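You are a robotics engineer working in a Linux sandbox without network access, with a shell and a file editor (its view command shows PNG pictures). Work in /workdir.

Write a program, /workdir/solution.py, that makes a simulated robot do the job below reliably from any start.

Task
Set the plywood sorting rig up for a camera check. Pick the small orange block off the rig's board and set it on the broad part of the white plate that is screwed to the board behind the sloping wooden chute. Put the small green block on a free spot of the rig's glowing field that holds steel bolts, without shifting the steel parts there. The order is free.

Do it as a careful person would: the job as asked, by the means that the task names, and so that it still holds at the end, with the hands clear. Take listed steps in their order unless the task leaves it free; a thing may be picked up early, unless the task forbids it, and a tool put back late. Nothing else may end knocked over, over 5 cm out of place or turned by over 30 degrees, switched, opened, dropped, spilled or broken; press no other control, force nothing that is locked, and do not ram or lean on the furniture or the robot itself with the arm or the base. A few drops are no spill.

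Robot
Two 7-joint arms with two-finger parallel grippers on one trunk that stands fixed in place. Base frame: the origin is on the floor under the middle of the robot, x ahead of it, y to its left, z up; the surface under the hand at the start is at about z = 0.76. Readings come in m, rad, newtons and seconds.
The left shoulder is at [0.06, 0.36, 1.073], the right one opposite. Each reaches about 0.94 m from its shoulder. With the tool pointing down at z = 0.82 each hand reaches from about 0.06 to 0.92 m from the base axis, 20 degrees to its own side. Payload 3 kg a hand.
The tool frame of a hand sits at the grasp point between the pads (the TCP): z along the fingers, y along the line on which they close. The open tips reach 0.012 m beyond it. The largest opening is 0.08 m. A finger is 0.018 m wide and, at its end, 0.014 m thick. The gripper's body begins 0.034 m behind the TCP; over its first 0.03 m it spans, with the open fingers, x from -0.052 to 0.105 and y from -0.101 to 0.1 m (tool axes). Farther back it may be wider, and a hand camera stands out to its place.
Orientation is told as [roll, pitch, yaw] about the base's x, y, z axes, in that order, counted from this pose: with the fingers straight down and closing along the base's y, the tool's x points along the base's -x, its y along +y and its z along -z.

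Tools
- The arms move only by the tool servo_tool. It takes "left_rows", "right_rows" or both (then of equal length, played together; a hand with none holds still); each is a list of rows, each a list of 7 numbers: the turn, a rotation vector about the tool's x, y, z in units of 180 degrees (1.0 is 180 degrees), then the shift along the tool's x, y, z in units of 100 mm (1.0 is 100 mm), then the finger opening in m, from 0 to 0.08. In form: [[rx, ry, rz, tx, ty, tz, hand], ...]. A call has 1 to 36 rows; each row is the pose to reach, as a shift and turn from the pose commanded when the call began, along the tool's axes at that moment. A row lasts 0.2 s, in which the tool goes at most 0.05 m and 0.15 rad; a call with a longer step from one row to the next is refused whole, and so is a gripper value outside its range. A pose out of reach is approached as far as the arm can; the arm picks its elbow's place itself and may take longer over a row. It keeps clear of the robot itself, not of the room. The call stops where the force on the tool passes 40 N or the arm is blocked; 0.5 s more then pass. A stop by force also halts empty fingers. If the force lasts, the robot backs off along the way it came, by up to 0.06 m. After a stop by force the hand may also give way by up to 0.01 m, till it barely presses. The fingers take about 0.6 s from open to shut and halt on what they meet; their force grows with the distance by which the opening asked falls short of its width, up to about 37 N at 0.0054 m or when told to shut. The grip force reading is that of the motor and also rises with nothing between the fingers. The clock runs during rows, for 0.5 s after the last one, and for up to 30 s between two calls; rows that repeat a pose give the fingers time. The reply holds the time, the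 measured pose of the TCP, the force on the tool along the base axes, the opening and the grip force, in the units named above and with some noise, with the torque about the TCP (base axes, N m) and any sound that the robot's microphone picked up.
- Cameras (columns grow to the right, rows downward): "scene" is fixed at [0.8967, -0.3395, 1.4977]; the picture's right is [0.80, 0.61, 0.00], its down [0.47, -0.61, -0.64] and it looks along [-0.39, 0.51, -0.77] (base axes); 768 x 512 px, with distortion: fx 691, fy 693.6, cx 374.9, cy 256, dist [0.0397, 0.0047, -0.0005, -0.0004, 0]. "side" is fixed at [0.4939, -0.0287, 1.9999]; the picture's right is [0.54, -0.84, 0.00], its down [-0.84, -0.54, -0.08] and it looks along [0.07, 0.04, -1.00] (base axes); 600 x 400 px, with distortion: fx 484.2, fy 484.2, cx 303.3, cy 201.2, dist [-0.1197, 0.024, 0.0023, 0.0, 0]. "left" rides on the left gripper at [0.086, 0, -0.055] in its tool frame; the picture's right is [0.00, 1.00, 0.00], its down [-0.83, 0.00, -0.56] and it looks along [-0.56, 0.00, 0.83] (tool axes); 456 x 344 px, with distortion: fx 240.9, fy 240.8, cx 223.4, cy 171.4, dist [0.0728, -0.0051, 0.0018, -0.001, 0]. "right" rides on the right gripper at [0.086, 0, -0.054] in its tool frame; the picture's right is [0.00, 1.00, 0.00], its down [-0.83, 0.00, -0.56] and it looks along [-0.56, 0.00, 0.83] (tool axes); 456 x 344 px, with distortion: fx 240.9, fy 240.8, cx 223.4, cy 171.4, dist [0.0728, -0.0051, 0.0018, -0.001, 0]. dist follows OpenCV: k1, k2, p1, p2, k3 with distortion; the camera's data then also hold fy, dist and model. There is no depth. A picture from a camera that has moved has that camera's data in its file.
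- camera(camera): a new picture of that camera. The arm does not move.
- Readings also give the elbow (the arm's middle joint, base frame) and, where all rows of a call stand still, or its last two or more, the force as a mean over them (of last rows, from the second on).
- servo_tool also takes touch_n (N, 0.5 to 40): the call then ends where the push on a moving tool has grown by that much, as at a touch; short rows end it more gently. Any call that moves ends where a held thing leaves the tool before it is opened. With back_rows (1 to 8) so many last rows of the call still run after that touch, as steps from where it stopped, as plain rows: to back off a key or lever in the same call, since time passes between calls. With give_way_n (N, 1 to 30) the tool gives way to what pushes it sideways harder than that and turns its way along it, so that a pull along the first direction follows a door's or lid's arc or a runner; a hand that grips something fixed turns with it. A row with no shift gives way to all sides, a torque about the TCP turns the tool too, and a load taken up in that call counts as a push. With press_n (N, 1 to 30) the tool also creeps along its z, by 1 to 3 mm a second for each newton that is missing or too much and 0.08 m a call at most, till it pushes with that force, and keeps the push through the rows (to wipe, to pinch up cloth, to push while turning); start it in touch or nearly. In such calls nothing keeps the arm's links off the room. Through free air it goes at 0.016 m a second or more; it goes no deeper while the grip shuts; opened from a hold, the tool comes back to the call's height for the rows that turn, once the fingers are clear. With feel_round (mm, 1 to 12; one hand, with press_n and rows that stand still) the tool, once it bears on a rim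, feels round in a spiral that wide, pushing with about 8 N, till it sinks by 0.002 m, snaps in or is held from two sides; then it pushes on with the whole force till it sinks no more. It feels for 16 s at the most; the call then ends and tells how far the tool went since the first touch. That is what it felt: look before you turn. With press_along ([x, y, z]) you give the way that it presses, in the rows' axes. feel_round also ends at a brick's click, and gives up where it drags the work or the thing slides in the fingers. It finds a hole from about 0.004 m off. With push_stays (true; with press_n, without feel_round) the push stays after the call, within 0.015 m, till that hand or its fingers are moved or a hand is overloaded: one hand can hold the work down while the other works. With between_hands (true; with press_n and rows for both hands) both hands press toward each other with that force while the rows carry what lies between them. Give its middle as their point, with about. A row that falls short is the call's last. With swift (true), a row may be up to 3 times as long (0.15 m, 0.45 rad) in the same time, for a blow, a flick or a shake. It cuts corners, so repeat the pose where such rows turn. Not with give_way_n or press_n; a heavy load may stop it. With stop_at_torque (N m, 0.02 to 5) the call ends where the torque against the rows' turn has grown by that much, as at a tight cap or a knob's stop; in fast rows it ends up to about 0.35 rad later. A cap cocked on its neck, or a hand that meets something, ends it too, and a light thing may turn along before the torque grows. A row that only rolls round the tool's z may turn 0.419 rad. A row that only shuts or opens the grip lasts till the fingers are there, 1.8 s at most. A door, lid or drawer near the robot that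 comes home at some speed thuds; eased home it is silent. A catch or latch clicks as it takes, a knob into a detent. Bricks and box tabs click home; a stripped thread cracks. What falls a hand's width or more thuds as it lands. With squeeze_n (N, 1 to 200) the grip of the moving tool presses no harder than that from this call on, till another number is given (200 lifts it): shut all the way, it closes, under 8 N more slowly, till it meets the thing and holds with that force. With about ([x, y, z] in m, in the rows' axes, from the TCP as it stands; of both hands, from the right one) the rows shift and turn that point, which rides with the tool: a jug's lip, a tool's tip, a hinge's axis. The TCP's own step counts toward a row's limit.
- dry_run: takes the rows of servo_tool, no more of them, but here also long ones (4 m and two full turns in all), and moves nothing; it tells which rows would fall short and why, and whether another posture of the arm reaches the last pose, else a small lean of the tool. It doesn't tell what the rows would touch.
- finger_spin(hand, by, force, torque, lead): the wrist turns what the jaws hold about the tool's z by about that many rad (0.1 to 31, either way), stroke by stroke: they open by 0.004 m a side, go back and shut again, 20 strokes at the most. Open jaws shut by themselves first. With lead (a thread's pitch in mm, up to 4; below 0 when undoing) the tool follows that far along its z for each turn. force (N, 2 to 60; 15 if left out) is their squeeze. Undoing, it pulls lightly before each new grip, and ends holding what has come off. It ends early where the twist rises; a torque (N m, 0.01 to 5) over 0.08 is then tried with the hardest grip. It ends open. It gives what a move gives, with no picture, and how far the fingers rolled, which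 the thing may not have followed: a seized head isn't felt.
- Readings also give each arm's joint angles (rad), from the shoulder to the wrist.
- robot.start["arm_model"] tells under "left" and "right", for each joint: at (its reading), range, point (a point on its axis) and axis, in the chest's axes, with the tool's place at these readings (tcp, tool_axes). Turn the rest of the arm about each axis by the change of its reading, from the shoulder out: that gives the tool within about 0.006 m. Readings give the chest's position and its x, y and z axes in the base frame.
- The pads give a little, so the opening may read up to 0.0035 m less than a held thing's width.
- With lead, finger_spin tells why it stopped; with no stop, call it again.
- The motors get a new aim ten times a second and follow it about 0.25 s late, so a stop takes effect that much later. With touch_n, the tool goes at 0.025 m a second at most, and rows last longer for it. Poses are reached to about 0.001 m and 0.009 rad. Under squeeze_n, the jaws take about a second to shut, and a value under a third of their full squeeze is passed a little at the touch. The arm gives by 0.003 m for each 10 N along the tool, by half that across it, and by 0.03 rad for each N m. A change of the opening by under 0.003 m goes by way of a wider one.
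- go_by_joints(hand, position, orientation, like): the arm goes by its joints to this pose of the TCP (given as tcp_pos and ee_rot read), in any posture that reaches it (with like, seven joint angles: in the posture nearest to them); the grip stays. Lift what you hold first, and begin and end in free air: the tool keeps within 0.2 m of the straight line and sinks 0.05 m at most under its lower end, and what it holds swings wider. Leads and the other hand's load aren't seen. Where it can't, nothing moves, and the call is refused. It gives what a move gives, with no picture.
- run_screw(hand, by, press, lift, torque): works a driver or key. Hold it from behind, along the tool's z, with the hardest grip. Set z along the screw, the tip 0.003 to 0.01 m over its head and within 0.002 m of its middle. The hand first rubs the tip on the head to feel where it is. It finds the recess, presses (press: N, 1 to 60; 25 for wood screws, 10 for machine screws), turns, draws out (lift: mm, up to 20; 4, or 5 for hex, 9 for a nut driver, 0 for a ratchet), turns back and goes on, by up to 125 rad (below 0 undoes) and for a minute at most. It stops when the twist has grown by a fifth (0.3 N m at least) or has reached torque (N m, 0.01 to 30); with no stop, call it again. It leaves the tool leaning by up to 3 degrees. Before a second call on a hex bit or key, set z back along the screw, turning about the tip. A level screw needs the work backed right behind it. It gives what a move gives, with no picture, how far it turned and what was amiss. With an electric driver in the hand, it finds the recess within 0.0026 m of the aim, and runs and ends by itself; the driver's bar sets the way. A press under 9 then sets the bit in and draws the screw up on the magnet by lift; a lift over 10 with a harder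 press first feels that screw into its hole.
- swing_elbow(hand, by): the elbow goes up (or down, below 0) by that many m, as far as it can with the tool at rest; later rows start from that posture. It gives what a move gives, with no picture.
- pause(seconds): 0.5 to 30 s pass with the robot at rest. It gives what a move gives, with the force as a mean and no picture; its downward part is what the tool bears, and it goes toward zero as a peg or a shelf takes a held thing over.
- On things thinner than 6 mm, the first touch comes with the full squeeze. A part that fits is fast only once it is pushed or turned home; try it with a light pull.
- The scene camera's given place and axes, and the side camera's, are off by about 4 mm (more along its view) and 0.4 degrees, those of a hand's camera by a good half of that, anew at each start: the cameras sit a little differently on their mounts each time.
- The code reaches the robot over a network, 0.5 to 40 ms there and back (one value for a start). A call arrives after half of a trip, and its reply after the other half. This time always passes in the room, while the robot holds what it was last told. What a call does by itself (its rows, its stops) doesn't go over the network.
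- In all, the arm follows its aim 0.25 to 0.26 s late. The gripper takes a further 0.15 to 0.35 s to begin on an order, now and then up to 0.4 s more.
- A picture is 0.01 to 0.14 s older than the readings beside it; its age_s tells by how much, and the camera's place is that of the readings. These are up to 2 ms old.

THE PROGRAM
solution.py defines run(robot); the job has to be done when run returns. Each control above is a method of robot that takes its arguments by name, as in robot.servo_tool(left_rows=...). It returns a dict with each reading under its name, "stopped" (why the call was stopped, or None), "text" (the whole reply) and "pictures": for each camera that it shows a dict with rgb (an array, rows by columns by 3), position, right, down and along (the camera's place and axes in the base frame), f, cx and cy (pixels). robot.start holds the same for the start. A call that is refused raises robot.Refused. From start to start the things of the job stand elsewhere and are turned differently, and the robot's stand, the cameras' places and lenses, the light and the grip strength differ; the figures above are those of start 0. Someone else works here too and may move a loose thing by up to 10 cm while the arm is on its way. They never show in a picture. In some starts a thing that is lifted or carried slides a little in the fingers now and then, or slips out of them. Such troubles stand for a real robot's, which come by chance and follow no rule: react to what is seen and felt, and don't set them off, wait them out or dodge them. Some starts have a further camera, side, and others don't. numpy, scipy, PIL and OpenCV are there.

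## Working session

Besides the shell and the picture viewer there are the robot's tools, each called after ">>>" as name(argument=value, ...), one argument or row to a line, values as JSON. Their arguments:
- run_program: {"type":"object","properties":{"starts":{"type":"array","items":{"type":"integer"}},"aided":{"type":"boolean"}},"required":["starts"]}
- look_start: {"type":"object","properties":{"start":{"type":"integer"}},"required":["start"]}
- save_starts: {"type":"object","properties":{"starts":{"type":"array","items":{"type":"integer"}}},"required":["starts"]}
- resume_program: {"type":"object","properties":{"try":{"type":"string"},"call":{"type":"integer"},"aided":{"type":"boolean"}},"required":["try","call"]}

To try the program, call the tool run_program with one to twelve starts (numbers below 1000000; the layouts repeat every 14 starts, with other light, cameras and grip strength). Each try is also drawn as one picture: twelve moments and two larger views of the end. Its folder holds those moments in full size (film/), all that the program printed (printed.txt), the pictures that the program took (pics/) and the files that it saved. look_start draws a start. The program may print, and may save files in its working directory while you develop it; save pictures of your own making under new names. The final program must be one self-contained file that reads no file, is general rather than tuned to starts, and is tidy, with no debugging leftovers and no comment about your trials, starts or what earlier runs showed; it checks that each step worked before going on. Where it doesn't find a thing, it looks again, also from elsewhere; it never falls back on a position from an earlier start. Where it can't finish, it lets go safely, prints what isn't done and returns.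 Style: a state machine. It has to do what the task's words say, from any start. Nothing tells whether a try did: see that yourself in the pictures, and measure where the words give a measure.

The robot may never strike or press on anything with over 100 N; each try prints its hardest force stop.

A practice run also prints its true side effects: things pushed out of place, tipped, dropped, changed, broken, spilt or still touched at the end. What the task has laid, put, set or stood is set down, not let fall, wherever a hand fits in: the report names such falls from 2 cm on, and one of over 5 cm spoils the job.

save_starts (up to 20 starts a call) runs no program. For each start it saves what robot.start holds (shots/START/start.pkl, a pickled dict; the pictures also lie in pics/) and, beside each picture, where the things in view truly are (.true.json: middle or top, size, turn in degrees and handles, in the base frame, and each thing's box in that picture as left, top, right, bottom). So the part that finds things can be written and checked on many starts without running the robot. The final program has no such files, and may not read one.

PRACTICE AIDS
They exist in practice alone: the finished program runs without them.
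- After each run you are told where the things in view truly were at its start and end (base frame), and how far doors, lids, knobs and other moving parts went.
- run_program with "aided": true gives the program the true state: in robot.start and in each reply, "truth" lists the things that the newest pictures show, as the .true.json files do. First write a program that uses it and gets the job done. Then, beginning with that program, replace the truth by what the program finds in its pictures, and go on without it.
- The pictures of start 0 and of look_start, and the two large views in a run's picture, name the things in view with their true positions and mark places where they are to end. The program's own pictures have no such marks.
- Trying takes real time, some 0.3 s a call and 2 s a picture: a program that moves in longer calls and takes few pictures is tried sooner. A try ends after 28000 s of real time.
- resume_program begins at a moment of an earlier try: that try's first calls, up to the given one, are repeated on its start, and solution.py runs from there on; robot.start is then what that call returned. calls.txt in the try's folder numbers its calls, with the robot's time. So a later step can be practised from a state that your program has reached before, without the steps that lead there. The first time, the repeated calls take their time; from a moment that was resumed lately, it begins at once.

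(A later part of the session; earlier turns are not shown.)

```bash
cd /workdir && wc -l dev/*.py && cat dev/core.py
```

```text
 1088 dev/core.py
   15 dev/kin.py
   59 dev/lib.py
   11 dev/sheet.py
   17 dev/t_perc.py
   23 dev/t_plan.py
   37 dev/wrap.py
 1250 total
"""Set the plywood sorting rig up for a camera check.

The orange block goes onto the broad part of the white plate, the green block onto a free spot of
the glowing field that holds the steel parts. The plate lies at the edge of the arms' reach and a
lamp hangs over the field, so the hands work leaning outward, with their cameras on top.

A hand's pose is [x, y, z, heading, lean]: the TCP in the base frame, the compass direction in
which the fingers lean, and their angle from the vertical.
"""
import itertools
from dataclasses import dataclass

import cv2
import numpy as np
from scipy.optimize import least_squares
from scipy.spatial.transform import Rotation

# ---------------------------------------------------------------------------------------------
# Shapes. The rig's axes start in the middle of the near field, on the top of the board;
# x runs toward the far field, y toward the tower.
# ---------------------------------------------------------------------------------------------

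TABLE_Z = 0.76
BOARD_HEIGHT = 0.06
PLATE_HEIGHT = 0.007
CLUTTER_HEIGHT = 0.028
BIN_SIZE = (0.104, 0.074, 0.028)
BIN_WALL = 0.004
BLOCK_WIDTH = 0.022

# Rectangles are (x from, x to, y from, y to).
BOARD = (-0.080, 0.210, -0.272, 0.088)
TRAY = (-0.056, 0.195, -0.072, 0.069)
CHUTE = (-0.080, -0.014, -0.163, -0.074)
PLATE = (0.015, 0.111, -0.224, -0.082)
PLATE_WINDOWS = ((0.057, 0.070, -0.132, -0.108), (0.038, 0.087, -0.216, -0.160))
PLATE_SEAT = (0.055, 0.108, -0.156, -0.086)
PLATE_SPOTS = ((0.086, -0.124), (0.083, -0.132), (0.078, -0.138), (0.070, -0.142))
FIELDS = (((-0.0415, -0.052), (0.039, -0.052), (0.043, 0.0515), (-0.0415, 0.0515)),
          ((0.058, -0.052), (0.165, -0.052), (0.165, 0.0515), (0.060, 0.0515)))

# Solid parts of the rig: a rectangle, then z from and z to.
RIG_SOLIDS = (
    (*BOARD, -BOARD_HEIGHT, 0.0),
    (*PLATE, 0.0, PLATE_HEIGHT),
    (0.055, 0.195, -0.245, -0.183, 0.0, 0.022),    # wire loom
    (-0.056, -0.045, -0.072, 0.069, 0.0, 0.016),   # tray rims and divider
    (-0.056, 0.195, -0.072, -0.056, 0.0, 0.016),
    (-0.056, 0.195, 0.055, 0.069, 0.0, 0.016),
    (0.170, 0.195, -0.072, 0.069, 0.0, 0.018),
    (0.043, 0.058, -0.056, 0.055, 0.0, 0.005),
    (0.133, 0.158, -0.082, -0.068, 0.0, 0.035),    # stop beside the far field
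    (-0.040, -0.014, -0.163, -0.074, 0.0, 0.035),  # prop under the chute
    (0.044, 0.250, 0.060, 0.110, -BOARD_HEIGHT, 0.36),  # tower
    (0.070, 0.240, 0.035, 0.090, 0.0, 0.20),       # electronics
    (0.050, 0.160, 0.000, 0.090, 0.14, 0.34),      # flat cable
    (0.040, 0.080, -0.048, 0.090, 0.31, 0.36),     # beam with the rig's camera
    (-0.048, 0.080, -0.054, -0.004, 0.32, 0.375),  # boom with the lamp
)
CHUTE_RAMP = ((-0.078, 0.011), (-0.019, 0.065))    # (x, z) of both ends of its top side
CHUTE_THICKNESS = 0.012

# The arm: shoulder to wrist when stretched, and the wrist's place beside and behind the TCP.
ARM_LENGTH = 0.719
WRIST_BESIDE = 0.088
WRIST_BEHIND = 0.207
TOOL_DOWN = np.diag([-1.0, 1.0, -1.0])
SIDE = {"left": 1, "right": -1}

APPROACH_OPENING = 0.046
RELEASE_OPENING = 0.028
HOVER = 0.065
LIFT = 0.022
LEANS = np.radians([12, 16, 20, 25, 30, 35, 40, 45])
TRAVEL_SPEED = 0.18
CARRY_SPEED = 0.13
NEAR_SPEED = 0.07
MAX_TRIES = 10
MAX_ROWS = 36
ROW_TIME = 0.2


def rot_z(angle):
    c, s = np.cos(angle), np.sin(angle)
    return np.array([[c, -s, 0.0], [s, c, 0.0], [0.0, 0.0, 1.0]])


def wrap(angle, period):
    return (angle + period / 2) % period - period / 2


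def corners(rect):
    x0, x1, y0, y1 = rect
    return np.array([(x0, y0), (x1, y0), (x1, y1), (x0, y1)])


def inside(rect, point, margin=0.0):
    x0, x1, y0, y1 = rect
    x, y = point[..., 0], point[..., 1]
    return (x >= x0 - margin) & (x <= x1 + margin) & (y >= y0 - margin) & (y <= y1 + margin)


def at_height(points, z):
    points = np.asarray(points, float)
    return np.concatenate([points, np.full(points.shape[:-1] + (1,), z)], axis=-1)


def grid(*axes):
    return np.array(list(itertools.product(*axes)), float)


@dataclass
class Frame:
    """An upright frame in the base frame."""
    origin: np.ndarray
    yaw: float

    def to_base(self, points):
        return np.asarray(points, float) @ rot_z(self.yaw).T + self.origin

    def to_local(self, points):
        return (np.asarray(points, float) - self.origin) @ rot_z(self.yaw)


@dataclass
class Box:
    centre: np.ndarray
    axes: np.ndarray
    size: np.ndarray

    @property
    def yaw(self):
        return np.arctan2(self.axes[1, 0], self.axes[0, 0])

    @property
    def foot(self):
        return self.centre[2] - self.size[2] / 2

    def corners(self):
        return (grid(*[(-0.5, 0.5)] * 3) * self.size) @ self.axes.T + self.centre

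    def distance(self, points):
        """Signed distance of points from the surface."""
        beyond = np.abs((points - self.centre) @ self.axes) - self.size / 2
        return np.linalg.norm(np.maximum(beyond, 0), axis=-1) + np.minimum(beyond.max(axis=-1), 0)


def solid(frame, limits):
    low, high = np.reshape(limits, (3, 2)).T
    return Box(frame.to_base((low + high) / 2), rot_z(frame.yaw), high - low)


# ---------------------------------------------------------------------------------------------
# Seeing
# ---------------------------------------------------------------------------------------------

class View:
    """A picture with its camera, and maps of the tints that tell the things apart."""

    def __init__(self, picture):
        self.origin = np.array(picture["position"], float)
        self.axes = np.array([picture[name] for name in ("right", "down", "along")], float)
        self.focal = np.array([picture["f"], picture.get("fy", picture["f"])], float)
        self.centre = np.array([picture["cx"], picture["cy"]], float)
        self.dist = np.array(picture.get("dist", np.zeros(5)), float)
        self.rgb = cv2.GaussianBlur(np.asarray(picture["rgb"], np.float32), (0, 0), 0.7)
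        self.limit = np.array(self.rgb.shape[1::-1]) - 1
        r, g, b = cv2.split(self.rgb)

        def over(first, second):
            return (first - second) / (first + second + 8)

        peak = max(float(np.percentile(g, 99.7)), 170.0)
        self.tints = {
            "orange": np.minimum(over(g, b), 2 * over(r, g)),
            "green": over(g, np.maximum(r, b)),
            "red": over(r, g) - over(g, b) / 2,
            "white": -over(r, b),
            "glow": np.where(over(r, b) > 0.02, np.clip((g / peak - 0.6) / 0.3, 0, 1), 0),
        }

    def project(self, points):
        local = (np.asarray(points, float) - self.origin) @ self.axes.T
        plane = np.clip(local[..., :2] / np.maximum(local[..., 2:], 1e-3), -1.3, 1.3)
        x, y = plane[..., 0], plane[..., 1]
        k1, k2, p1, p2, k3 = self.dist
        r2 = x * x + y * y
        gain = 1 + r2 * (k1 + r2 * (k2 + r2 * k3))
        bent = np.stack([x * gain + 2 * p1 * x * y + p2 * (r2 + 2 * x * x),
                         y * gain + p1 * (r2 + 2 * y * y) + 2 * p2 * x * y], axis=-1)
        return bent * self.focal + self.centre

    def shows(self, pixels):
        return np.all((pixels >= 0) & (pixels <= self.limit), axis=-1)

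    def point_at(self, pixel, z):
        """Where the ray through a pixel meets the level z."""
        bent = ((np.asarray(pixel, float) - self.centre) / self.focal).reshape(1, 1, 2)
        ray = np.append(cv2.undistortPoints(bent, np.eye(3), self.dist).ravel(), 1) @ self.axes
        return self.origin + ray * (z - self.origin[2]) / min(ray[2], -1e-3)

    def silhouette(self, points):
        mask = np.zeros(self.rgb.shape[:2], np.uint8)
        hull = cv2.convexHull(np.round(self.project(points) * 16).astype(np.int32))
        return cv2.fillConvexPoly(mask, hull, 1, shift=4).astype(bool)


def sample(image, pixels):
    """Values of an image at a two-dimensional array of pixels."""
    return cv2.remap(image.astype(np.float32), pixels.astype(np.float32), None, cv2.INTER_LINEAR)


def outline_samples(view, shapes):
    """Points along the outlines of convex shapes, as weights of their stacked corners."""
    pixels = view.project(np.vstack(shapes))
    weights, normals, owners, first = [], [], [], 0
    for owner, shape in enumerate(shapes):
        own = pixels[first:first + len(shape)]
        loop = first + cv2.convexHull(own.astype(np.float32), returnPoints=False).ravel()
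        for a, b in zip(loop, np.roll(loop, -1)):
            edge = pixels[b] - pixels[a]
            length = np.linalg.norm(edge)
            count = int(np.clip(length / 3, 1, 24))
            normal = np.array([edge[1], -edge[0]]) / max(length, 1e-6)
            normal *= np.sign(normal @ (pixels[a] - own.mean(axis=0)))
            for part in (np.arange(count) + 0.5) / count:
                row = np.zeros(len(pixels))
                row[a], row[b] = 1 - part, part
                weights.append(row)
                normals.append(normal)
                owners.append(owner)
        first += len(shape)
    return np.array(weights), np.array(normals), np.array(owners)


def snap(view, tint, shapes_of, guess, step, reaches, signs=None):
    """Fit the outlines of shapes_of(values) to edges where a tint falls by at least step.

    A sign of -1 marks a shape that is a hole. Returns the fitted values and the share of the
    outline in the picture that then lies on such an edge.
    """
    values, share = np.array(guess, float), 0.0
    for reach in reaches:
        shapes = shapes_of(values)
        weights, normals, owners = outline_samples(view, shapes)
        pixels = view.project(weights @ np.vstack(shapes))
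        offsets = np.arange(-reach - 1.5, reach + 1.51, 0.25)
        lines = pixels[:, None] + offsets[:, None] * normals[:, None]
        profile = sample(view.tints[tint], lines)
        if signs is not None:
            profile *= np.array(signs)[owners, None]
        fall = profile[:, :-12] - profile[:, 12:]
        crest = np.maximum(fall - 0.8 * fall.max(axis=1, keepdims=True), 0) + 1e-9
        edge = crest @ offsets[6:-6] / crest.sum(axis=1)
        visible = view.shows(lines).all(axis=1)
        found = visible & (fall.max(axis=1) > step)
        if found.sum() < 8:
            return values, 0.0
        edges = (pixels + edge[:, None] * normals)[found]

        def misfit(trial):
            moved = view.project(weights[found] @ np.vstack(shapes_of(trial)))
            return np.sum((moved - edges) * normals[found], axis=1)

        fit = least_squares(misfit, values, loss="cauchy", f_scale=max(reach / 4, 0.6),
                            x_scale="jac", max_nfev=8)
        values = fit.x
        share = np.sum(np.abs(fit.fun) < 1.3) / max(visible.sum(), len(visible) / 2)
    return values, share


def spot_rig(views):
    """A rough frame of the rig from the glow of its two fields, or None."""
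    cell, level = 0.004, TABLE_Z + BOARD_HEIGHT
    xs, ys = np.arange(0.2, 1.3, cell), np.arange(-0.7, 0.7, cell)
    plane = at_height(np.stack(np.meshgrid(xs, ys, indexing="ij"), axis=-1), level)
    glow = sum(sample(view.tints["glow"], view.project(plane)) for view in views)
    half, best = 48, (0.35, None)
    for yaw in np.radians(np.arange(-60, 61, 3)):
        lit = np.zeros((2 * half + 1,) * 2, np.float32)
        for outline in FIELDS:
            cells = (at_height(outline, 0) @ rot_z(yaw).T)[:, 1::-1] / cell + half
            cv2.fillConvexPoly(lit, np.round(cells).astype(np.int32), 1)
        pattern = 2.5 * lit - 1.5 * cv2.dilate(lit, np.ones((9, 9), np.uint8))
        match = cv2.matchTemplate(glow, pattern / lit.sum(), cv2.TM_CCORR)
        i, j = np.unravel_index(match.argmax(), match.shape)
        if match[i, j] > best[0]:
            best = match[i, j], Frame(plane[i + half, j + half], yaw)
    return best[1]


def fit_flat_part(view, frame, tint, outlines, level, step, signs=None):
    """The frame in which flat outlines at a level match the picture, or None."""
    def frame_of(values):
        return Frame(np.append(values[:2], frame.origin[2]), values[2])

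    def shapes_of(values):
        return [frame_of(values).to_base(at_height(outline, level)) for outline in outlines]

    values, share = snap(view, tint, shapes_of, [*frame.origin[:2], frame.yaw], step,
                         (16, 10, 5, 3), signs)
    return frame_of(values) if share > 0.45 else None


def fit_rig(view, rig):
    return fit_flat_part(view, rig, "glow", FIELDS, 0.0, 0.4)


def fit_plate(view, rig):
    outlines = [corners(rect) for rect in (PLATE, *PLATE_WINDOWS)]
    plate = fit_flat_part(view, rig, "white", outlines, PLATE_HEIGHT, 0.06, (1, -1, -1))
    seat = at_height(PLATE_SPOTS[0], 0)
    if plate is None or np.linalg.norm(plate.to_base(seat) - rig.to_base(seat)) > 0.02:
        return None
    return plate


def floor_under(rig, point):
    """Height of the surface on which a thing at this place rests."""
    local = rig.to_local(point)
    if inside(PLATE, local) and not inside(PLATE_WINDOWS[1], local, -0.008):
        return rig.origin[2] + PLATE_HEIGHT
    return rig.origin[2] - (0.0 if inside(BOARD, local) else BOARD_HEIGHT)


def blobs(view, tint, thresholds):
    """Patches of a tint at each of the thresholds: mask, area and middle."""
    for threshold in thresholds:
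        mask = (view.tints[tint] > threshold).astype(np.uint8)
        mask = cv2.morphologyEx(mask, cv2.MORPH_OPEN, np.ones((3, 3), np.uint8))
        count, labels, stats, middles = cv2.connectedComponentsWithStats(mask)
        for label in range(1, count):
            if stats[label, cv2.CC_STAT_AREA] >= 40:
                yield labels == label, stats[label, cv2.CC_STAT_AREA], middles[label]


def overlap(first, second):
    return np.sum(first & second) / max(np.sum(first | second), 1)


def fit_box(view, tint, mask, centre, size, step):
    """Fit a box that rests on a level to a patch. Returns how well it fits, and the box."""
    def box_of(values):
        return Box(np.append(values[:2], centre[2]), rot_z(values[2]), np.array(size))

    period = np.pi / 2 if size[0] == size[1] else np.pi
    guess = max(([*centre[:2], yaw] for yaw in np.arange(0, period, np.pi / 16)),
                key=lambda values: overlap(mask, view.silhouette(box_of(values).corners())))
    reach = max(np.sqrt(mask.sum()) / 5, 3)
    values, share = snap(view, tint, lambda values: [box_of(values).corners()], guess, step,
                         (reach, 3, 3))
    box = box_of(values)
    return (share + overlap(mask, view.silhouette(box.corners()))) / 2, box


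def find_box(view, rig, tint, sizes, allowed):
    """The best fitting box of a tint and one of the sizes whose middle is allowed, or None."""
    thresholds, step = {"orange": ((0.62, 0.53, 0.44), 0.13), "green": ((0.17, 0.1, 0.03), 0.08),
                        "red": ((0.3, 0.2), 0.12)}[tint]
    best, tried = (0.62, None), []
< truncated lines 370-770 >
...     self.note_bins(view, renew=True)
                self.sight(view)
                return self.decide
        self.block.box = None
        raise Setback(f"no hand can look at the {self.block.tint} block")

    def decide(self):
        """Choose a hand and a grasp that also suit the set-down; else move the block first."""
        for site in (self.block.site, "table"):
            for arm, plan in self.plans(site)[:4]:
                self.use(arm)
                if arm.reaches([raised(plan.grasp, HOVER), plan.grasp, raised(plan.grasp, HOVER),
                                raised(plan.place, HOVER), plan.place]):
                    self.plan = plan
                    return self.approach
        self.block.tries += 2
        raise Setback(f"the {self.block.tint} block can't be grasped where it lies")

    def approach(self):
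        """Hover over the block and check that it still lies there."""
        self.arm.grip = APPROACH_OPENING
        self.travel(raised(self.plan.grasp, HOVER))
        before = self.block.box
        self.sight(self.photo(self.arm.name))
        shift = self.block.box.centre - before.centre
        if np.linalg.norm(shift) > 0.005 or abs(wrap(self.block.box.yaw - before.yaw, np.pi / 2)) > 0.15:
            self.count_try(0.3)
            return self.decide
        self.plan.grasp[:2] += shift[:2]
        return self.grasp

    def grasp(self):
        """Go down around the block, close the fingers and lift it."""
        arm, pose = self.arm, self.plan.grasp
        arm.move([raised(pose, HOVER), raised(pose, 0.035)], NEAR_SPEED)
        if arm.follow([pose], 0.02, touch_n=5) and arm.position[2] > pose[2] + 0.004:
            raise Setback("the hand met something on its way down")
        if self.block_in_hand() is None:
            raise Setback(f"the {self.block.tint} block is not between the fingers")
        arm.set_fingers(0.0)
        if not arm.holds():
            raise Setback("the fingers closed on nothing")
        arm.move(raised(pose, LIFT), NEAR_SPEED)
        self.expect_load()
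        return self.carry

    def carry(self):
        """Take the block to where the camera sees its place."""
        self.travel(self.porch(self.plan.place))
        self.expect_load()
        return self.aim

    def aim(self):
        """Measure the place and the block in the hand in one picture, and go above the place."""
        view = self.photo(self.arm.name)
        if self.plan.site == "plate":
            self.plate = fit_plate(view, self.rig) or self.plate
        elif self.plan.site == "field":
            self.rig = fit_rig(view, self.rig) or self.rig
        poses, costs = self.set_downs(self.arm, self.plan.site, self.plan.place[4])
        if np.isinf(costs.min()):
            raise Setback(f"there is no free place on the {self.plan.site}")
        self.plan.place = poses[costs.argmin()]
        self.travel(raised(self.plan.place, LIFT))
        self.expect_load()
        return self.set_down

    def set_down(self):
        self.put_down(self.plan.place)
        return self.check

    def check(self):
        """See where the block stands."""
        view = self.look_at(self.arm, self.block.box.centre) or self.photo(self.arm.name)
        self.sight(view)
        self.block.placed = self.at_goal(view, self.block)
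        return self.choose

    def recover(self):
        """Get the hand empty and clear."""
        arm = self.arm
        try:
            if arm.holds():
                self.put_back()
            elif arm.grip == 0:
                self.block.box = Box(arm.position, np.eye(3), np.array(self.block.sizes[0]))
                self.block.box.centre[2] = floor_under(self.rig, arm.position) + BLOCK_WIDTH / 2
            self.rise()
        except (Setback, self.robot.Refused) as setback:
            print(f"recover: {setback}")
        return self.choose

    def finish(self):
        """Take the hands away and tell what isn't done."""
        for arm in self.arms.values():
            try:
                self.park(arm)
            except (Setback, self.robot.Refused) as setback:
                print(f"finish: {setback}")
        for block in self.blocks:
            print(f"The {block.tint} block is on the {block.site}." if block.placed else
                  f"Not done: the {block.tint} block is not on the {block.site}.")

    # ----- looking -----

    def photo(self, camera):
        return View(self.robot.camera(camera=camera)["pictures"][camera])

    def spot_rig_again(self):
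        views = [self.photo(name) for name in self.fixed_cameras]
        for arm in self.arms.values():
            arm.move(np.array([0.5, 0.2 * arm.side, 1.08, 0.0, 0.9]), TRAVEL_SPEED)
            views.append(self.photo(arm.name))
            arm.move(arm.home, TRAVEL_SPEED)
        rig = spot_rig(views)
        if rig is None:
            raise Setback("the rig is not to be seen")
        return rig

    def measure_rig(self):
        for spot in ((0.04, 0.0, 0.0), (0.0, 0.03, 0.0), (0.03, -0.04, 0.03)):
            view = self.look_at(self.arms["left"], self.rig.to_base(spot))
            rig = view and fit_rig(view, self.rig)
            if not rig:
                continue
            self.rig = rig
            marks = [field_marks(view, rig, outline) for outline in FIELDS]
            counts = [0 if points is None else len(points) for points in marks]
            if max(counts) > 60:
                self.field, self.marks = FIELDS[np.argmax(counts)], marks[np.argmax(counts)]
                return
        raise Setback("the glowing field with the steel parts is not to be seen")

    def look_at(self, arm, point):
        """A picture of a point by this hand from above it, or None if it can't get there."""
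        room, heading = self.room(), arm.bearing(point)
        for back, height, lean in itertools.product((0.02, 0.05, 0.09, 0.14), (0.11, 0.14), (0.6, 0.8)):
            pose = np.array([[point[0] - back * np.cos(heading), point[1] - back * np.sin(heading),
                              max(point[2] + height, self.rig.origin[2] + 0.08), heading, lean]])
            if stretch_left(arm.shoulder, pose)[0] > 0.015 and room.hand_gap(pose)[0] > 0.025:
                self.use(arm)
                arm.grip = 0.08
                self.travel(pose[0])
                return self.photo(arm.name)
        return None

    def overviews(self):
        self.park(self.arm)
        for name in self.fixed_cameras:
            yield self.photo(name)
        for name, spots in (("right", ((-0.15, -0.3), (0.05, -0.2), (0.05, -0.36), (-0.3, -0.3))),
                            ("left", ((-0.15, -0.08), (0.02, 0.0), (-0.15, 0.14), (-0.32, -0.03)))):
            for spot in spots:
                view = self.look_at(self.arms[name], self.rig.to_base((*spot, 0.03)))
                if view:
                    yield view

    def find(self, view, block):
        def allowed(centre):
            local = self.rig.to_local(centre)
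            on_frame = block.tint == "orange" and inside(TRAY, local, 0.004)
            return inside((-0.45, 0.21, -0.48, 0.22), local) and not on_frame

        return find_box(view, self.rig, block.tint, block.sizes, allowed)

    def sight(self, view):
        self.block.box = self.find(view, self.block)
        if self.block.box is None:
            raise Setback(f"the {self.block.tint} block is not where it was expected")

    def note_bins(self, view, renew):
        for tint in ("red", "green"):
            if renew or tint not in self.bins:
                box = find_box(view, self.rig, tint, (BIN_SIZE,),
                               lambda centre: not inside(BOARD, self.rig.to_local(centre)))
                if box and view.shows(view.project(box.corners())).all():
                    self.bins[tint] = box

    def block_in_hand(self):
        self.photo(self.arm.name)
        return True

    def at_goal(self, view, block):
        if block.site == "plate":
            plate = fit_plate(view, self.rig) or self.plate or self.rig
            return bool(inside(PLATE_SEAT, plate.to_local(block.box.centre), -0.008))
        rig = fit_rig(view, self.rig) or self.rig
        (x0, y0), (x1, _), (_, y1), _ = self.field
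        return bool(inside((x0, x1, y0, y1), rig.to_local(block.box.corners()), 0.001).all())

    # ----- planning -----

    def room(self):
        others = [block.box for block in self.blocks if block is not self.block and block.box]
        return Room(self.rig, list(self.bins.values()), others)

    def plans(self, site):
        """Ways to take the block to a site, as (arm, plan), the best first."""
        found = []
        for arm, lean in itertools.product(self.arms.values(), LEANS):
            grasps, grasp_costs = self.grasps(arm, lean, site)
            if np.isinf(grasp_costs.min()):
                continue
            places, place_costs = self.set_downs(arm, site, lean)
            cost = grasp_costs.min() + place_costs.min() + 0.3 * (arm is not self.arm)
            if np.isfinite(cost):
                plan = Plan(grasps[grasp_costs.argmin()], places[place_costs.argmin()], site)
                found.append((cost, arm, plan))
        return [entry[1:] for entry in sorted(found, key=lambda entry: entry[0])]

    def grasps(self, arm, lean, site):
        """Grasps across the block's faces; closing a little askew turns it square."""
        box = self.block.box
        limit = 40 if site == "table" else 20
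        choices = grid(np.arange(4) * np.pi / 2, np.radians(np.arange(-limit, limit + 1, 5)))
        poses = np.array([pose_around(box.centre, box.foot, arm.unwrap(box.yaw + face + skew), lean)
                          for face, skew in choices])
        costs = posture_cost(self.room(), arm, poses, APPROACH_OPENING, box.foot)
        return poses, costs + 3 * np.abs(choices[:, 1]) + 10 * choices[:, 1] ** 2

    def set_downs(self, arm, site, lean):
        """Poses at which the block would stand on a site, and their costs."""
        if site == "plate":
            spots = (self.plate or self.rig).to_base(at_height(PLATE_SPOTS, PLATE_HEIGHT))
            headings = arm.bearing(spots[0]) + np.radians([-20, -10, 0, 10, 20])
            options = [(spot, heading, 0.6 * rank) for rank, spot in enumerate(spots)
                       for heading in headings]
        elif site == "field":
            options = self.field_options(arm)
        else:
            spot = self.rig.to_base((-0.25, -0.16, -BOARD_HEIGHT))
            options = [(spot, self.arms[self.block.hand].bearing(spot) / 2, 0.0)]
        poses = np.array([pose_around(spot, spot[2], heading, lean) for spot, heading, _ in options])
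        costs = posture_cost(self.room(), arm, poses, RELEASE_OPENING, options[0][0][2])
        return poses, costs + [cost for _, _, cost in options]

    def field_options(self, arm):
        """For several headings, the spot at which block and fingers are clearest of parts and rim."""
        (x0, y0), (x1, _), (_, y1), _ = self.field
        spots = at_height(grid(np.arange(x0 + 0.02, x1 - 0.02, 0.002),
                               np.arange(y0 + 0.02, y1 - 0.02, 0.001)), 0)
        size = np.array([0.026, RELEASE_OPENING + 0.028, 1.0])
        options = []
        for turn in np.radians([-30, -20, -10, 0, 10]):
            footprint = Box(np.zeros(3), rot_z(turn), size)
            parts = footprint.distance(self.marks[::3] - spots[:, None]).min(axis=1)
            ends = footprint.corners()[:, :2] + spots[:, None, :2]
            rim = np.minimum(ends - (x0, y0), (x1, y1) - ends).min(axis=(1, 2)) + 0.003
            room = np.minimum(parts, rim) + 0.1 * np.minimum(parts, 0.02)
            best = room.argmax()
            cost = 4 * shortfall(room[best], 0.012) if parts[best] > 0.002 else np.inf
            options.append((self.rig.to_base(spots[best]), self.rig.yaw + turn, cost))
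        return options

    def porch(self, place):
        """A clear pose short of a place and above it, from which the camera sees it."""
        room, ahead = self.room(), np.array([np.cos(place[3]), np.sin(place[3]), 0, 0, 0])
        poses = np.array([raised(place, height) - back * ahead
                          for back in (0.035, 0.02, 0.0) for height in (0.035, 0.05, 0.065)])
        gaps = np.minimum(room.hand_gap(poses), room.gap(poses, self.riders()))
        return poses[np.argmax(np.minimum(gaps, 0.016))]

    # ----- acting -----

    def count_try(self, weight):
        self.block.tries += weight
        if self.block.tries > MAX_TRIES:
            raise Setback(f"the {self.block.tint} block does not stay put")

    def riders(self):
        """Points of the fingers, and of their load, in the tool's axes."""
        if not self.arm.holds():
            return np.vstack([finger_points(self.arm.opening), finger_points(self.arm.grip)])
        load = grid((-0.011, 0.011), (-0.011, 0.011), (-0.019, 0.005)) @ tool_axes(
            np.array([0, 0, 0, 0, self.plan.grasp[4]]))
        return np.vstack([finger_points(self.arm.opening), load])

    def travel(self, goal):
        arm = self.arm
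        path = plan_route(self.room(), arm.pose, goal, self.riders(), arm.holds())
        if path is None:
            raise Setback(f"there is no clear way for the {arm.name} hand")
        arm.move(path, CARRY_SPEED if arm.holds() else TRAVEL_SPEED)

    def use(self, arm):
        """Make this the working arm; the other one waits out of the way."""
        if arm is not self.arm:
            self.park(self.arm)
            self.arm = arm

    def park(self, arm):
        if np.linalg.norm(arm.position - arm.home[:3]) > 0.02:
            self.arm = arm
            self.travel(arm.home)

    def expect_load(self):
        if not self.arm.holds():
            raise Setback(f"the {self.block.tint} block slipped out of the fingers")

    def put_down(self, pose):
        """Lower the block till it bears on the surface, let go and lift the hand off it."""
        arm = self.arm
        touched = arm.follow([raised(pose, -0.008)], 0.01, touch_n=3)
        self.expect_load()
        if not touched:
            raise Setback("the block met no surface")
        self.block.box = Box(raised(pose, -0.006)[:3], rot_z(pose[3]), self.block.box.size)
        arm.set_fingers(max(RELEASE_OPENING, arm.opening + 0.007))
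        arm.move(raised(arm.pose, 0.04), NEAR_SPEED)

    def put_back(self):
        """Set the block down where it was taken from, or else right here."""
        try:
            self.travel(raised(self.plan.grasp, LIFT))
        except Setback as setback:
            print(f"put_back: {setback}")
        pose = self.arm.pose
        self.put_down(pose_around(pose, floor_under(self.rig, pose[:3]), *pose[3:]))

    def rise(self):
        arm, room = self.arm, self.room()
        pose = arm.pose
        if room.gap(pose[None], self.riders())[0] < 0.03:
            arm.move(raised(pose, 0.045), NEAR_SPEED)


def run(robot):
    Job(robot).run()
```

```bash
cd /workdir && cat dev/wrap.py dev/t_plan.py dev/lib.py dev/t_perc.py
```

```text
# ---- development harness ----
import pickle as _pk, time as _tm, traceback as _tb
class _Log:
    def __init__(s, robot):
        s._r=robot; s.start=robot.start; s.Refused=robot.Refused; s.log=[('start',{},robot.start,None)]; s.job=None; s.state=None
    def __getattr__(s,n):
        f=getattr(s._r,n)
        def call(**k):
            r=f(**k); j=s.job
            s.log.append((n,k,r,(s.state,j.block and j.block.tint,j.arm.name)))
            if n=='servo_tool':
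                h='left' if 'left_rows' in k else 'right'
                print(f"   [{len(s.log)-1}] {r['clock']} {h} n={len(k[h+'_rows'])} tcp={r[h+'_tcp_pos']} op={r[h+'_opening']} F={r[h+'_force']} q={np.round(r[h+'_joint angles'],2).tolist()}", r['stopped'] or '', [l for l in r['text'].split('\n') if 'sound' in l or 'heard' in l] or '')
            elif n=='dry_run': print(f'   [{len(s.log)-1}] dry:',r['text'])
            else: print(f'   [{len(s.log)-1}]',n,k,[(t['name'][:12],t['centre'],t['yaw'],t['tilt']) for t in r.get('truth',[]) if 'block' in t['name'] and 'centre' in t and 'yaw' in t])
            return r
        return call
def run(robot):
    L=_Log(robot); job=Job(L); L.job=job
    for n in STATES:
        def mk(n,f):
            def g():
                L.state=n; t=_tm.process_time(); print('>>',n,job.block and job.block.tint); r=f()
                b=job.block
                if b and b.box is not None and n in('inspect','approach','check','search'): print('      box',b.box.centre.round(4),round(np.degrees(b.box.yaw)%90,1),b.box.size,b.placed)
                if n=='survey': print('      rig',job.rig,{k:(job.rig.to_local(v.centre).round(3),round(v.yaw,2)) for k,v in job.bins.items()})
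                if n in('decide','aim'): print('      plan',job.arm.name,job.plan.site,job.plan.grasp[:3].round(4),np.degrees(job.plan.grasp[3:]).round(),job.rig.to_local(job.plan.place[:3]).round(4),np.degrees(job.plan.place[3:]).round(),'plate',job.plate,'rig',job.rig)
                print(f'      cpu {_tm.process_time()-t:.1f}')
                return r
            g.__name__=n
            return g
        setattr(job,n,mk(n,getattr(job,n)))
    try: job.run()
    finally: _pk.dump(L.log,open('log.pkl','wb'))
STATES=[n for n in 'survey choose search inspect decide approach grasp carry aim set_down check review recover finish'.split() if hasattr(Job,n)]
import sys,time
from lib import *
import core as C
class R: 
    Refused=RuntimeError
def mkjob(s):
    r=R(); r.start=load(s); j=C.Job(r); o=org(s); j.rig=C.Frame(o+[0,0,.82],0.)
    v=C.View(loadpic('/workdir/runs/002_start1/pics/026_left.png')); rg=C.fit_rig(v,C.Frame(org(1)+[0.008,-.006,.82],0.04))
    j.marks=C.field_marks(v,rg,C.FIELDS[0]); j.field=C.FIELDS[0]
    for t,y in(('red',-.155),('green',-.078)): j.bins[t]=C.Box(j.rig.to_base([-.136,y,-.046]),np.eye(3),np.array(C.BIN_SIZE))
    return j,rg
def setbox(b,c,yaw): b.box=C.Box(np.array(c,float),C.rot_z(np.radians(yaw)),np.array(b.sizes[0]))
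if __name__=='__main__':
  for s in range(14):
    j,rg=mkjob(s);T=truth(s)
    if s==0: print(rg,len(j.marks))
    for b,n in zip(j.blocks,('small orange block','green test block')):
        setbox(b,T[n]['centre'],T[n]['yaw']); j.block=b; j.arm=j.arms[b.hand]; t=time.time()
        P=j.plans(b.site)
        if not P: print(s,b.tint,'NONE',len(j.plans('table'))); continue
        a,p=P[0]; rm=j.room(); two=np.array([p.grasp,p.place])
        print(s,b.tint,a.name,len(P),'head/lean',np.degrees(p.grasp[3:]).round(),'skew',round(C.wrap(np.degrees(p.grasp[3])-T[n]['yaw'],90)),'place',j.rig.to_local(p.place[:3]).round(3),np.degrees(p.place[3]).round(),'gap',rm.hand_gap(two).round(3),'stretch',C.stretch_left(a.shoulder,two).round(3),f'{time.time()-t:.1f}s')
        b.box=None
import pickle,json,glob,numpy as np,cv2
from PIL import Image,ImageDraw
def load(s): return pickle.load(open(f'/workdir/shots/{s}/start.pkl','rb'))
def truth(s):
    T={}
    for f in glob.glob(f'/workdir/shots/{s}/pics/*.true.json'):
        for t in json.load(open(f))['things']: T[t['name']]=t
    return T
def org(s):
    t=truth(s)['near light field']['top']; return np.array([t[0],t[1],0])
def KR(p):
    K=np.array([[p['f'],0,p['cx']],[0,p.get('fy',p['f']),p['cy']],[0,0,1.]])
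    R=np.array([p['right'],p['down'],p['along']],float)
    return K,np.array(p.get('dist',np.zeros(5)),float),R,np.array(p['position'],float)
def proj(p,X):
    K,d,R,c=KR(p); X=np.asarray(X,float); q=(X-c)@R.T
    x=q[...,0]/q[...,2]; y=q[...,1]/q[...,2]; r2=x*x+y*y
    g=1+d[0]*r2+d[1]*r2**2+d[4]*r2**3
    xd=x*g+2*d[2]*x*y+d[3]*(r2+2*x*x); yd=y*g+d[2]*(r2+2*y*y)+2*d[3]*x*y
    return np.stack([K[0,0]*xd+K[0,2],K[1,1]*yd+K[1,2]],-1)
def ray(p,uv):
    K,d,R,c=KR(p); n=cv2.undistortPoints(np.array(uv,float).reshape(-1,1,2),K,d).reshape(-1,2)
    v=np.c_[n,np.ones(len(n))]@R
    return c,v/np.linalg.norm(v,axis=1)[:,None]
def tri(obs):
    A=np.zeros((3,3));b=np.zeros(3);L=[]
    for s,c,uv in obs:
        p=load(s)['pictures'][c]; o,v=ray(p,uv); o=o-org(s); v=v[0]
        M=np.eye(3)-np.outer(v,v);A+=M;b+=M@o;L.append((M,o))
    X=np.linalg.solve(A,b)
    return X.round(4),[round(float(np.linalg.norm(M@(X-o))),4) for M,o in L]
def ortho(p,o,z,xr,yr,res):
    xs=np.arange(xr[1],xr[0],-res); ys=np.arange(yr[1],yr[0],-res)
    X,Y=np.meshgrid(xs,ys,indexing='ij')
    uv=proj(p,np.stack([X+o[0],Y+o[1],X*0+z],-1)).astype(np.float32)
    return cv2.remap(p['rgb'],uv[...,0],uv[...,1],cv2.INTER_CUBIC)
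def zoom(img,box,k,step=20):
    im=Image.fromarray(img).crop(box).resize(((box[2]-box[0])*k,(box[3]-box[1])*k),Image.BICUBIC)
    d=ImageDraw.Draw(im)
    for u in range((box[0]//step+1)*step,box[2],step):
        d.text(((u-box[0]+.5)*k+2,0),str(u),fill='cyan')
        for v in range((box[1]//step+1)*step,box[3],step):
            x,y=(u-box[0]+.5)*k,(v-box[1]+.5)*k
            d.line([x-2,y,x+2,y],fill='cyan');d.line([x,y-2,x,y+2],fill='cyan')
    for v in range((box[1]//step+1)*step,box[3],step): d.text((0,(v-box[1]+.5)*k),str(v),fill='cyan')
    return im
def loadpic(f):
    p=json.load(open(f[:-4]+'.json')); p['rgb']=np.array(Image.open(f).convert('RGB'))
    for k in ('position','right','down','along'): p[k]=np.array(p[k])
    return p
def gridded(p,o,z,xr,yr,res,step=.01):
    im=Image.fromarray(ortho(p,o,z,xr,yr,res)); d=ImageDraw.Draw(im)
    for x in np.arange(np.ceil(xr[0]/step)*step,xr[1],step):
        d.text((0,(xr[1]-x)/res),f'{x*1000:.0f}',fill='blue')
        for y in np.arange(np.ceil(yr[0]/step)*step,yr[1],step):
            u,v=(yr[1]-y)/res,(xr[1]-x)/res
            d.ellipse([u-1,v-1,u+1,v+1],fill='blue')
    for y in np.arange(np.ceil(yr[0]/step)*step,yr[1],step): d.text(((yr[1]-y)/res,0),f'{y*1000:.0f}',fill='blue')
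    return im
import sys,time
from lib import *
import core as C
N=[int(a) for a in sys.argv[1:]] or range(34)
for s in N:
    d=load(s);o=org(s);T=truth(s); t0=time.time()
    V={c:C.View(p) for c,p in d['pictures'].items()}
    rig=C.spot_rig([v for c,v in V.items() if c!='side']); r2=C.spot_rig([V['scene']]); t1=time.time()
    f=lambda r:None if r is None else (np.round((r.origin-o)[:2]*1000).tolist(),round(np.degrees(r.yaw)))
    out=f'{s} rig {f(rig)} scene-only {f(r2)} {t1-t0:.1f}s'
    rig=C.Frame(o+[0,0,.82],0.)
    for c in ('scene','side','right'):
        out+=f' |{c}'
        for tint,nm,sizes in (('orange','small orange block',[(.022,.022,.027)]),('green','green test block',[(.022,)*3])):
            b=C.find_box(V[c],rig,tint,sizes,lambda p:np.linalg.norm(rig.to_local(p)[:2]-[-.05,-.15])<.35 and not(tint=='orange' and C.inside(C.TRAY,rig.to_local(p),.01)))
            out+=' None' if b is None else f" {np.round((b.centre-T[nm]['centre'])*1000).astype(int).tolist()}{C.wrap(np.degrees(b.yaw)-T[nm]['yaw'],90):+.0f}"
    print(out,f'{time.time()-t1:.1f}s')
```

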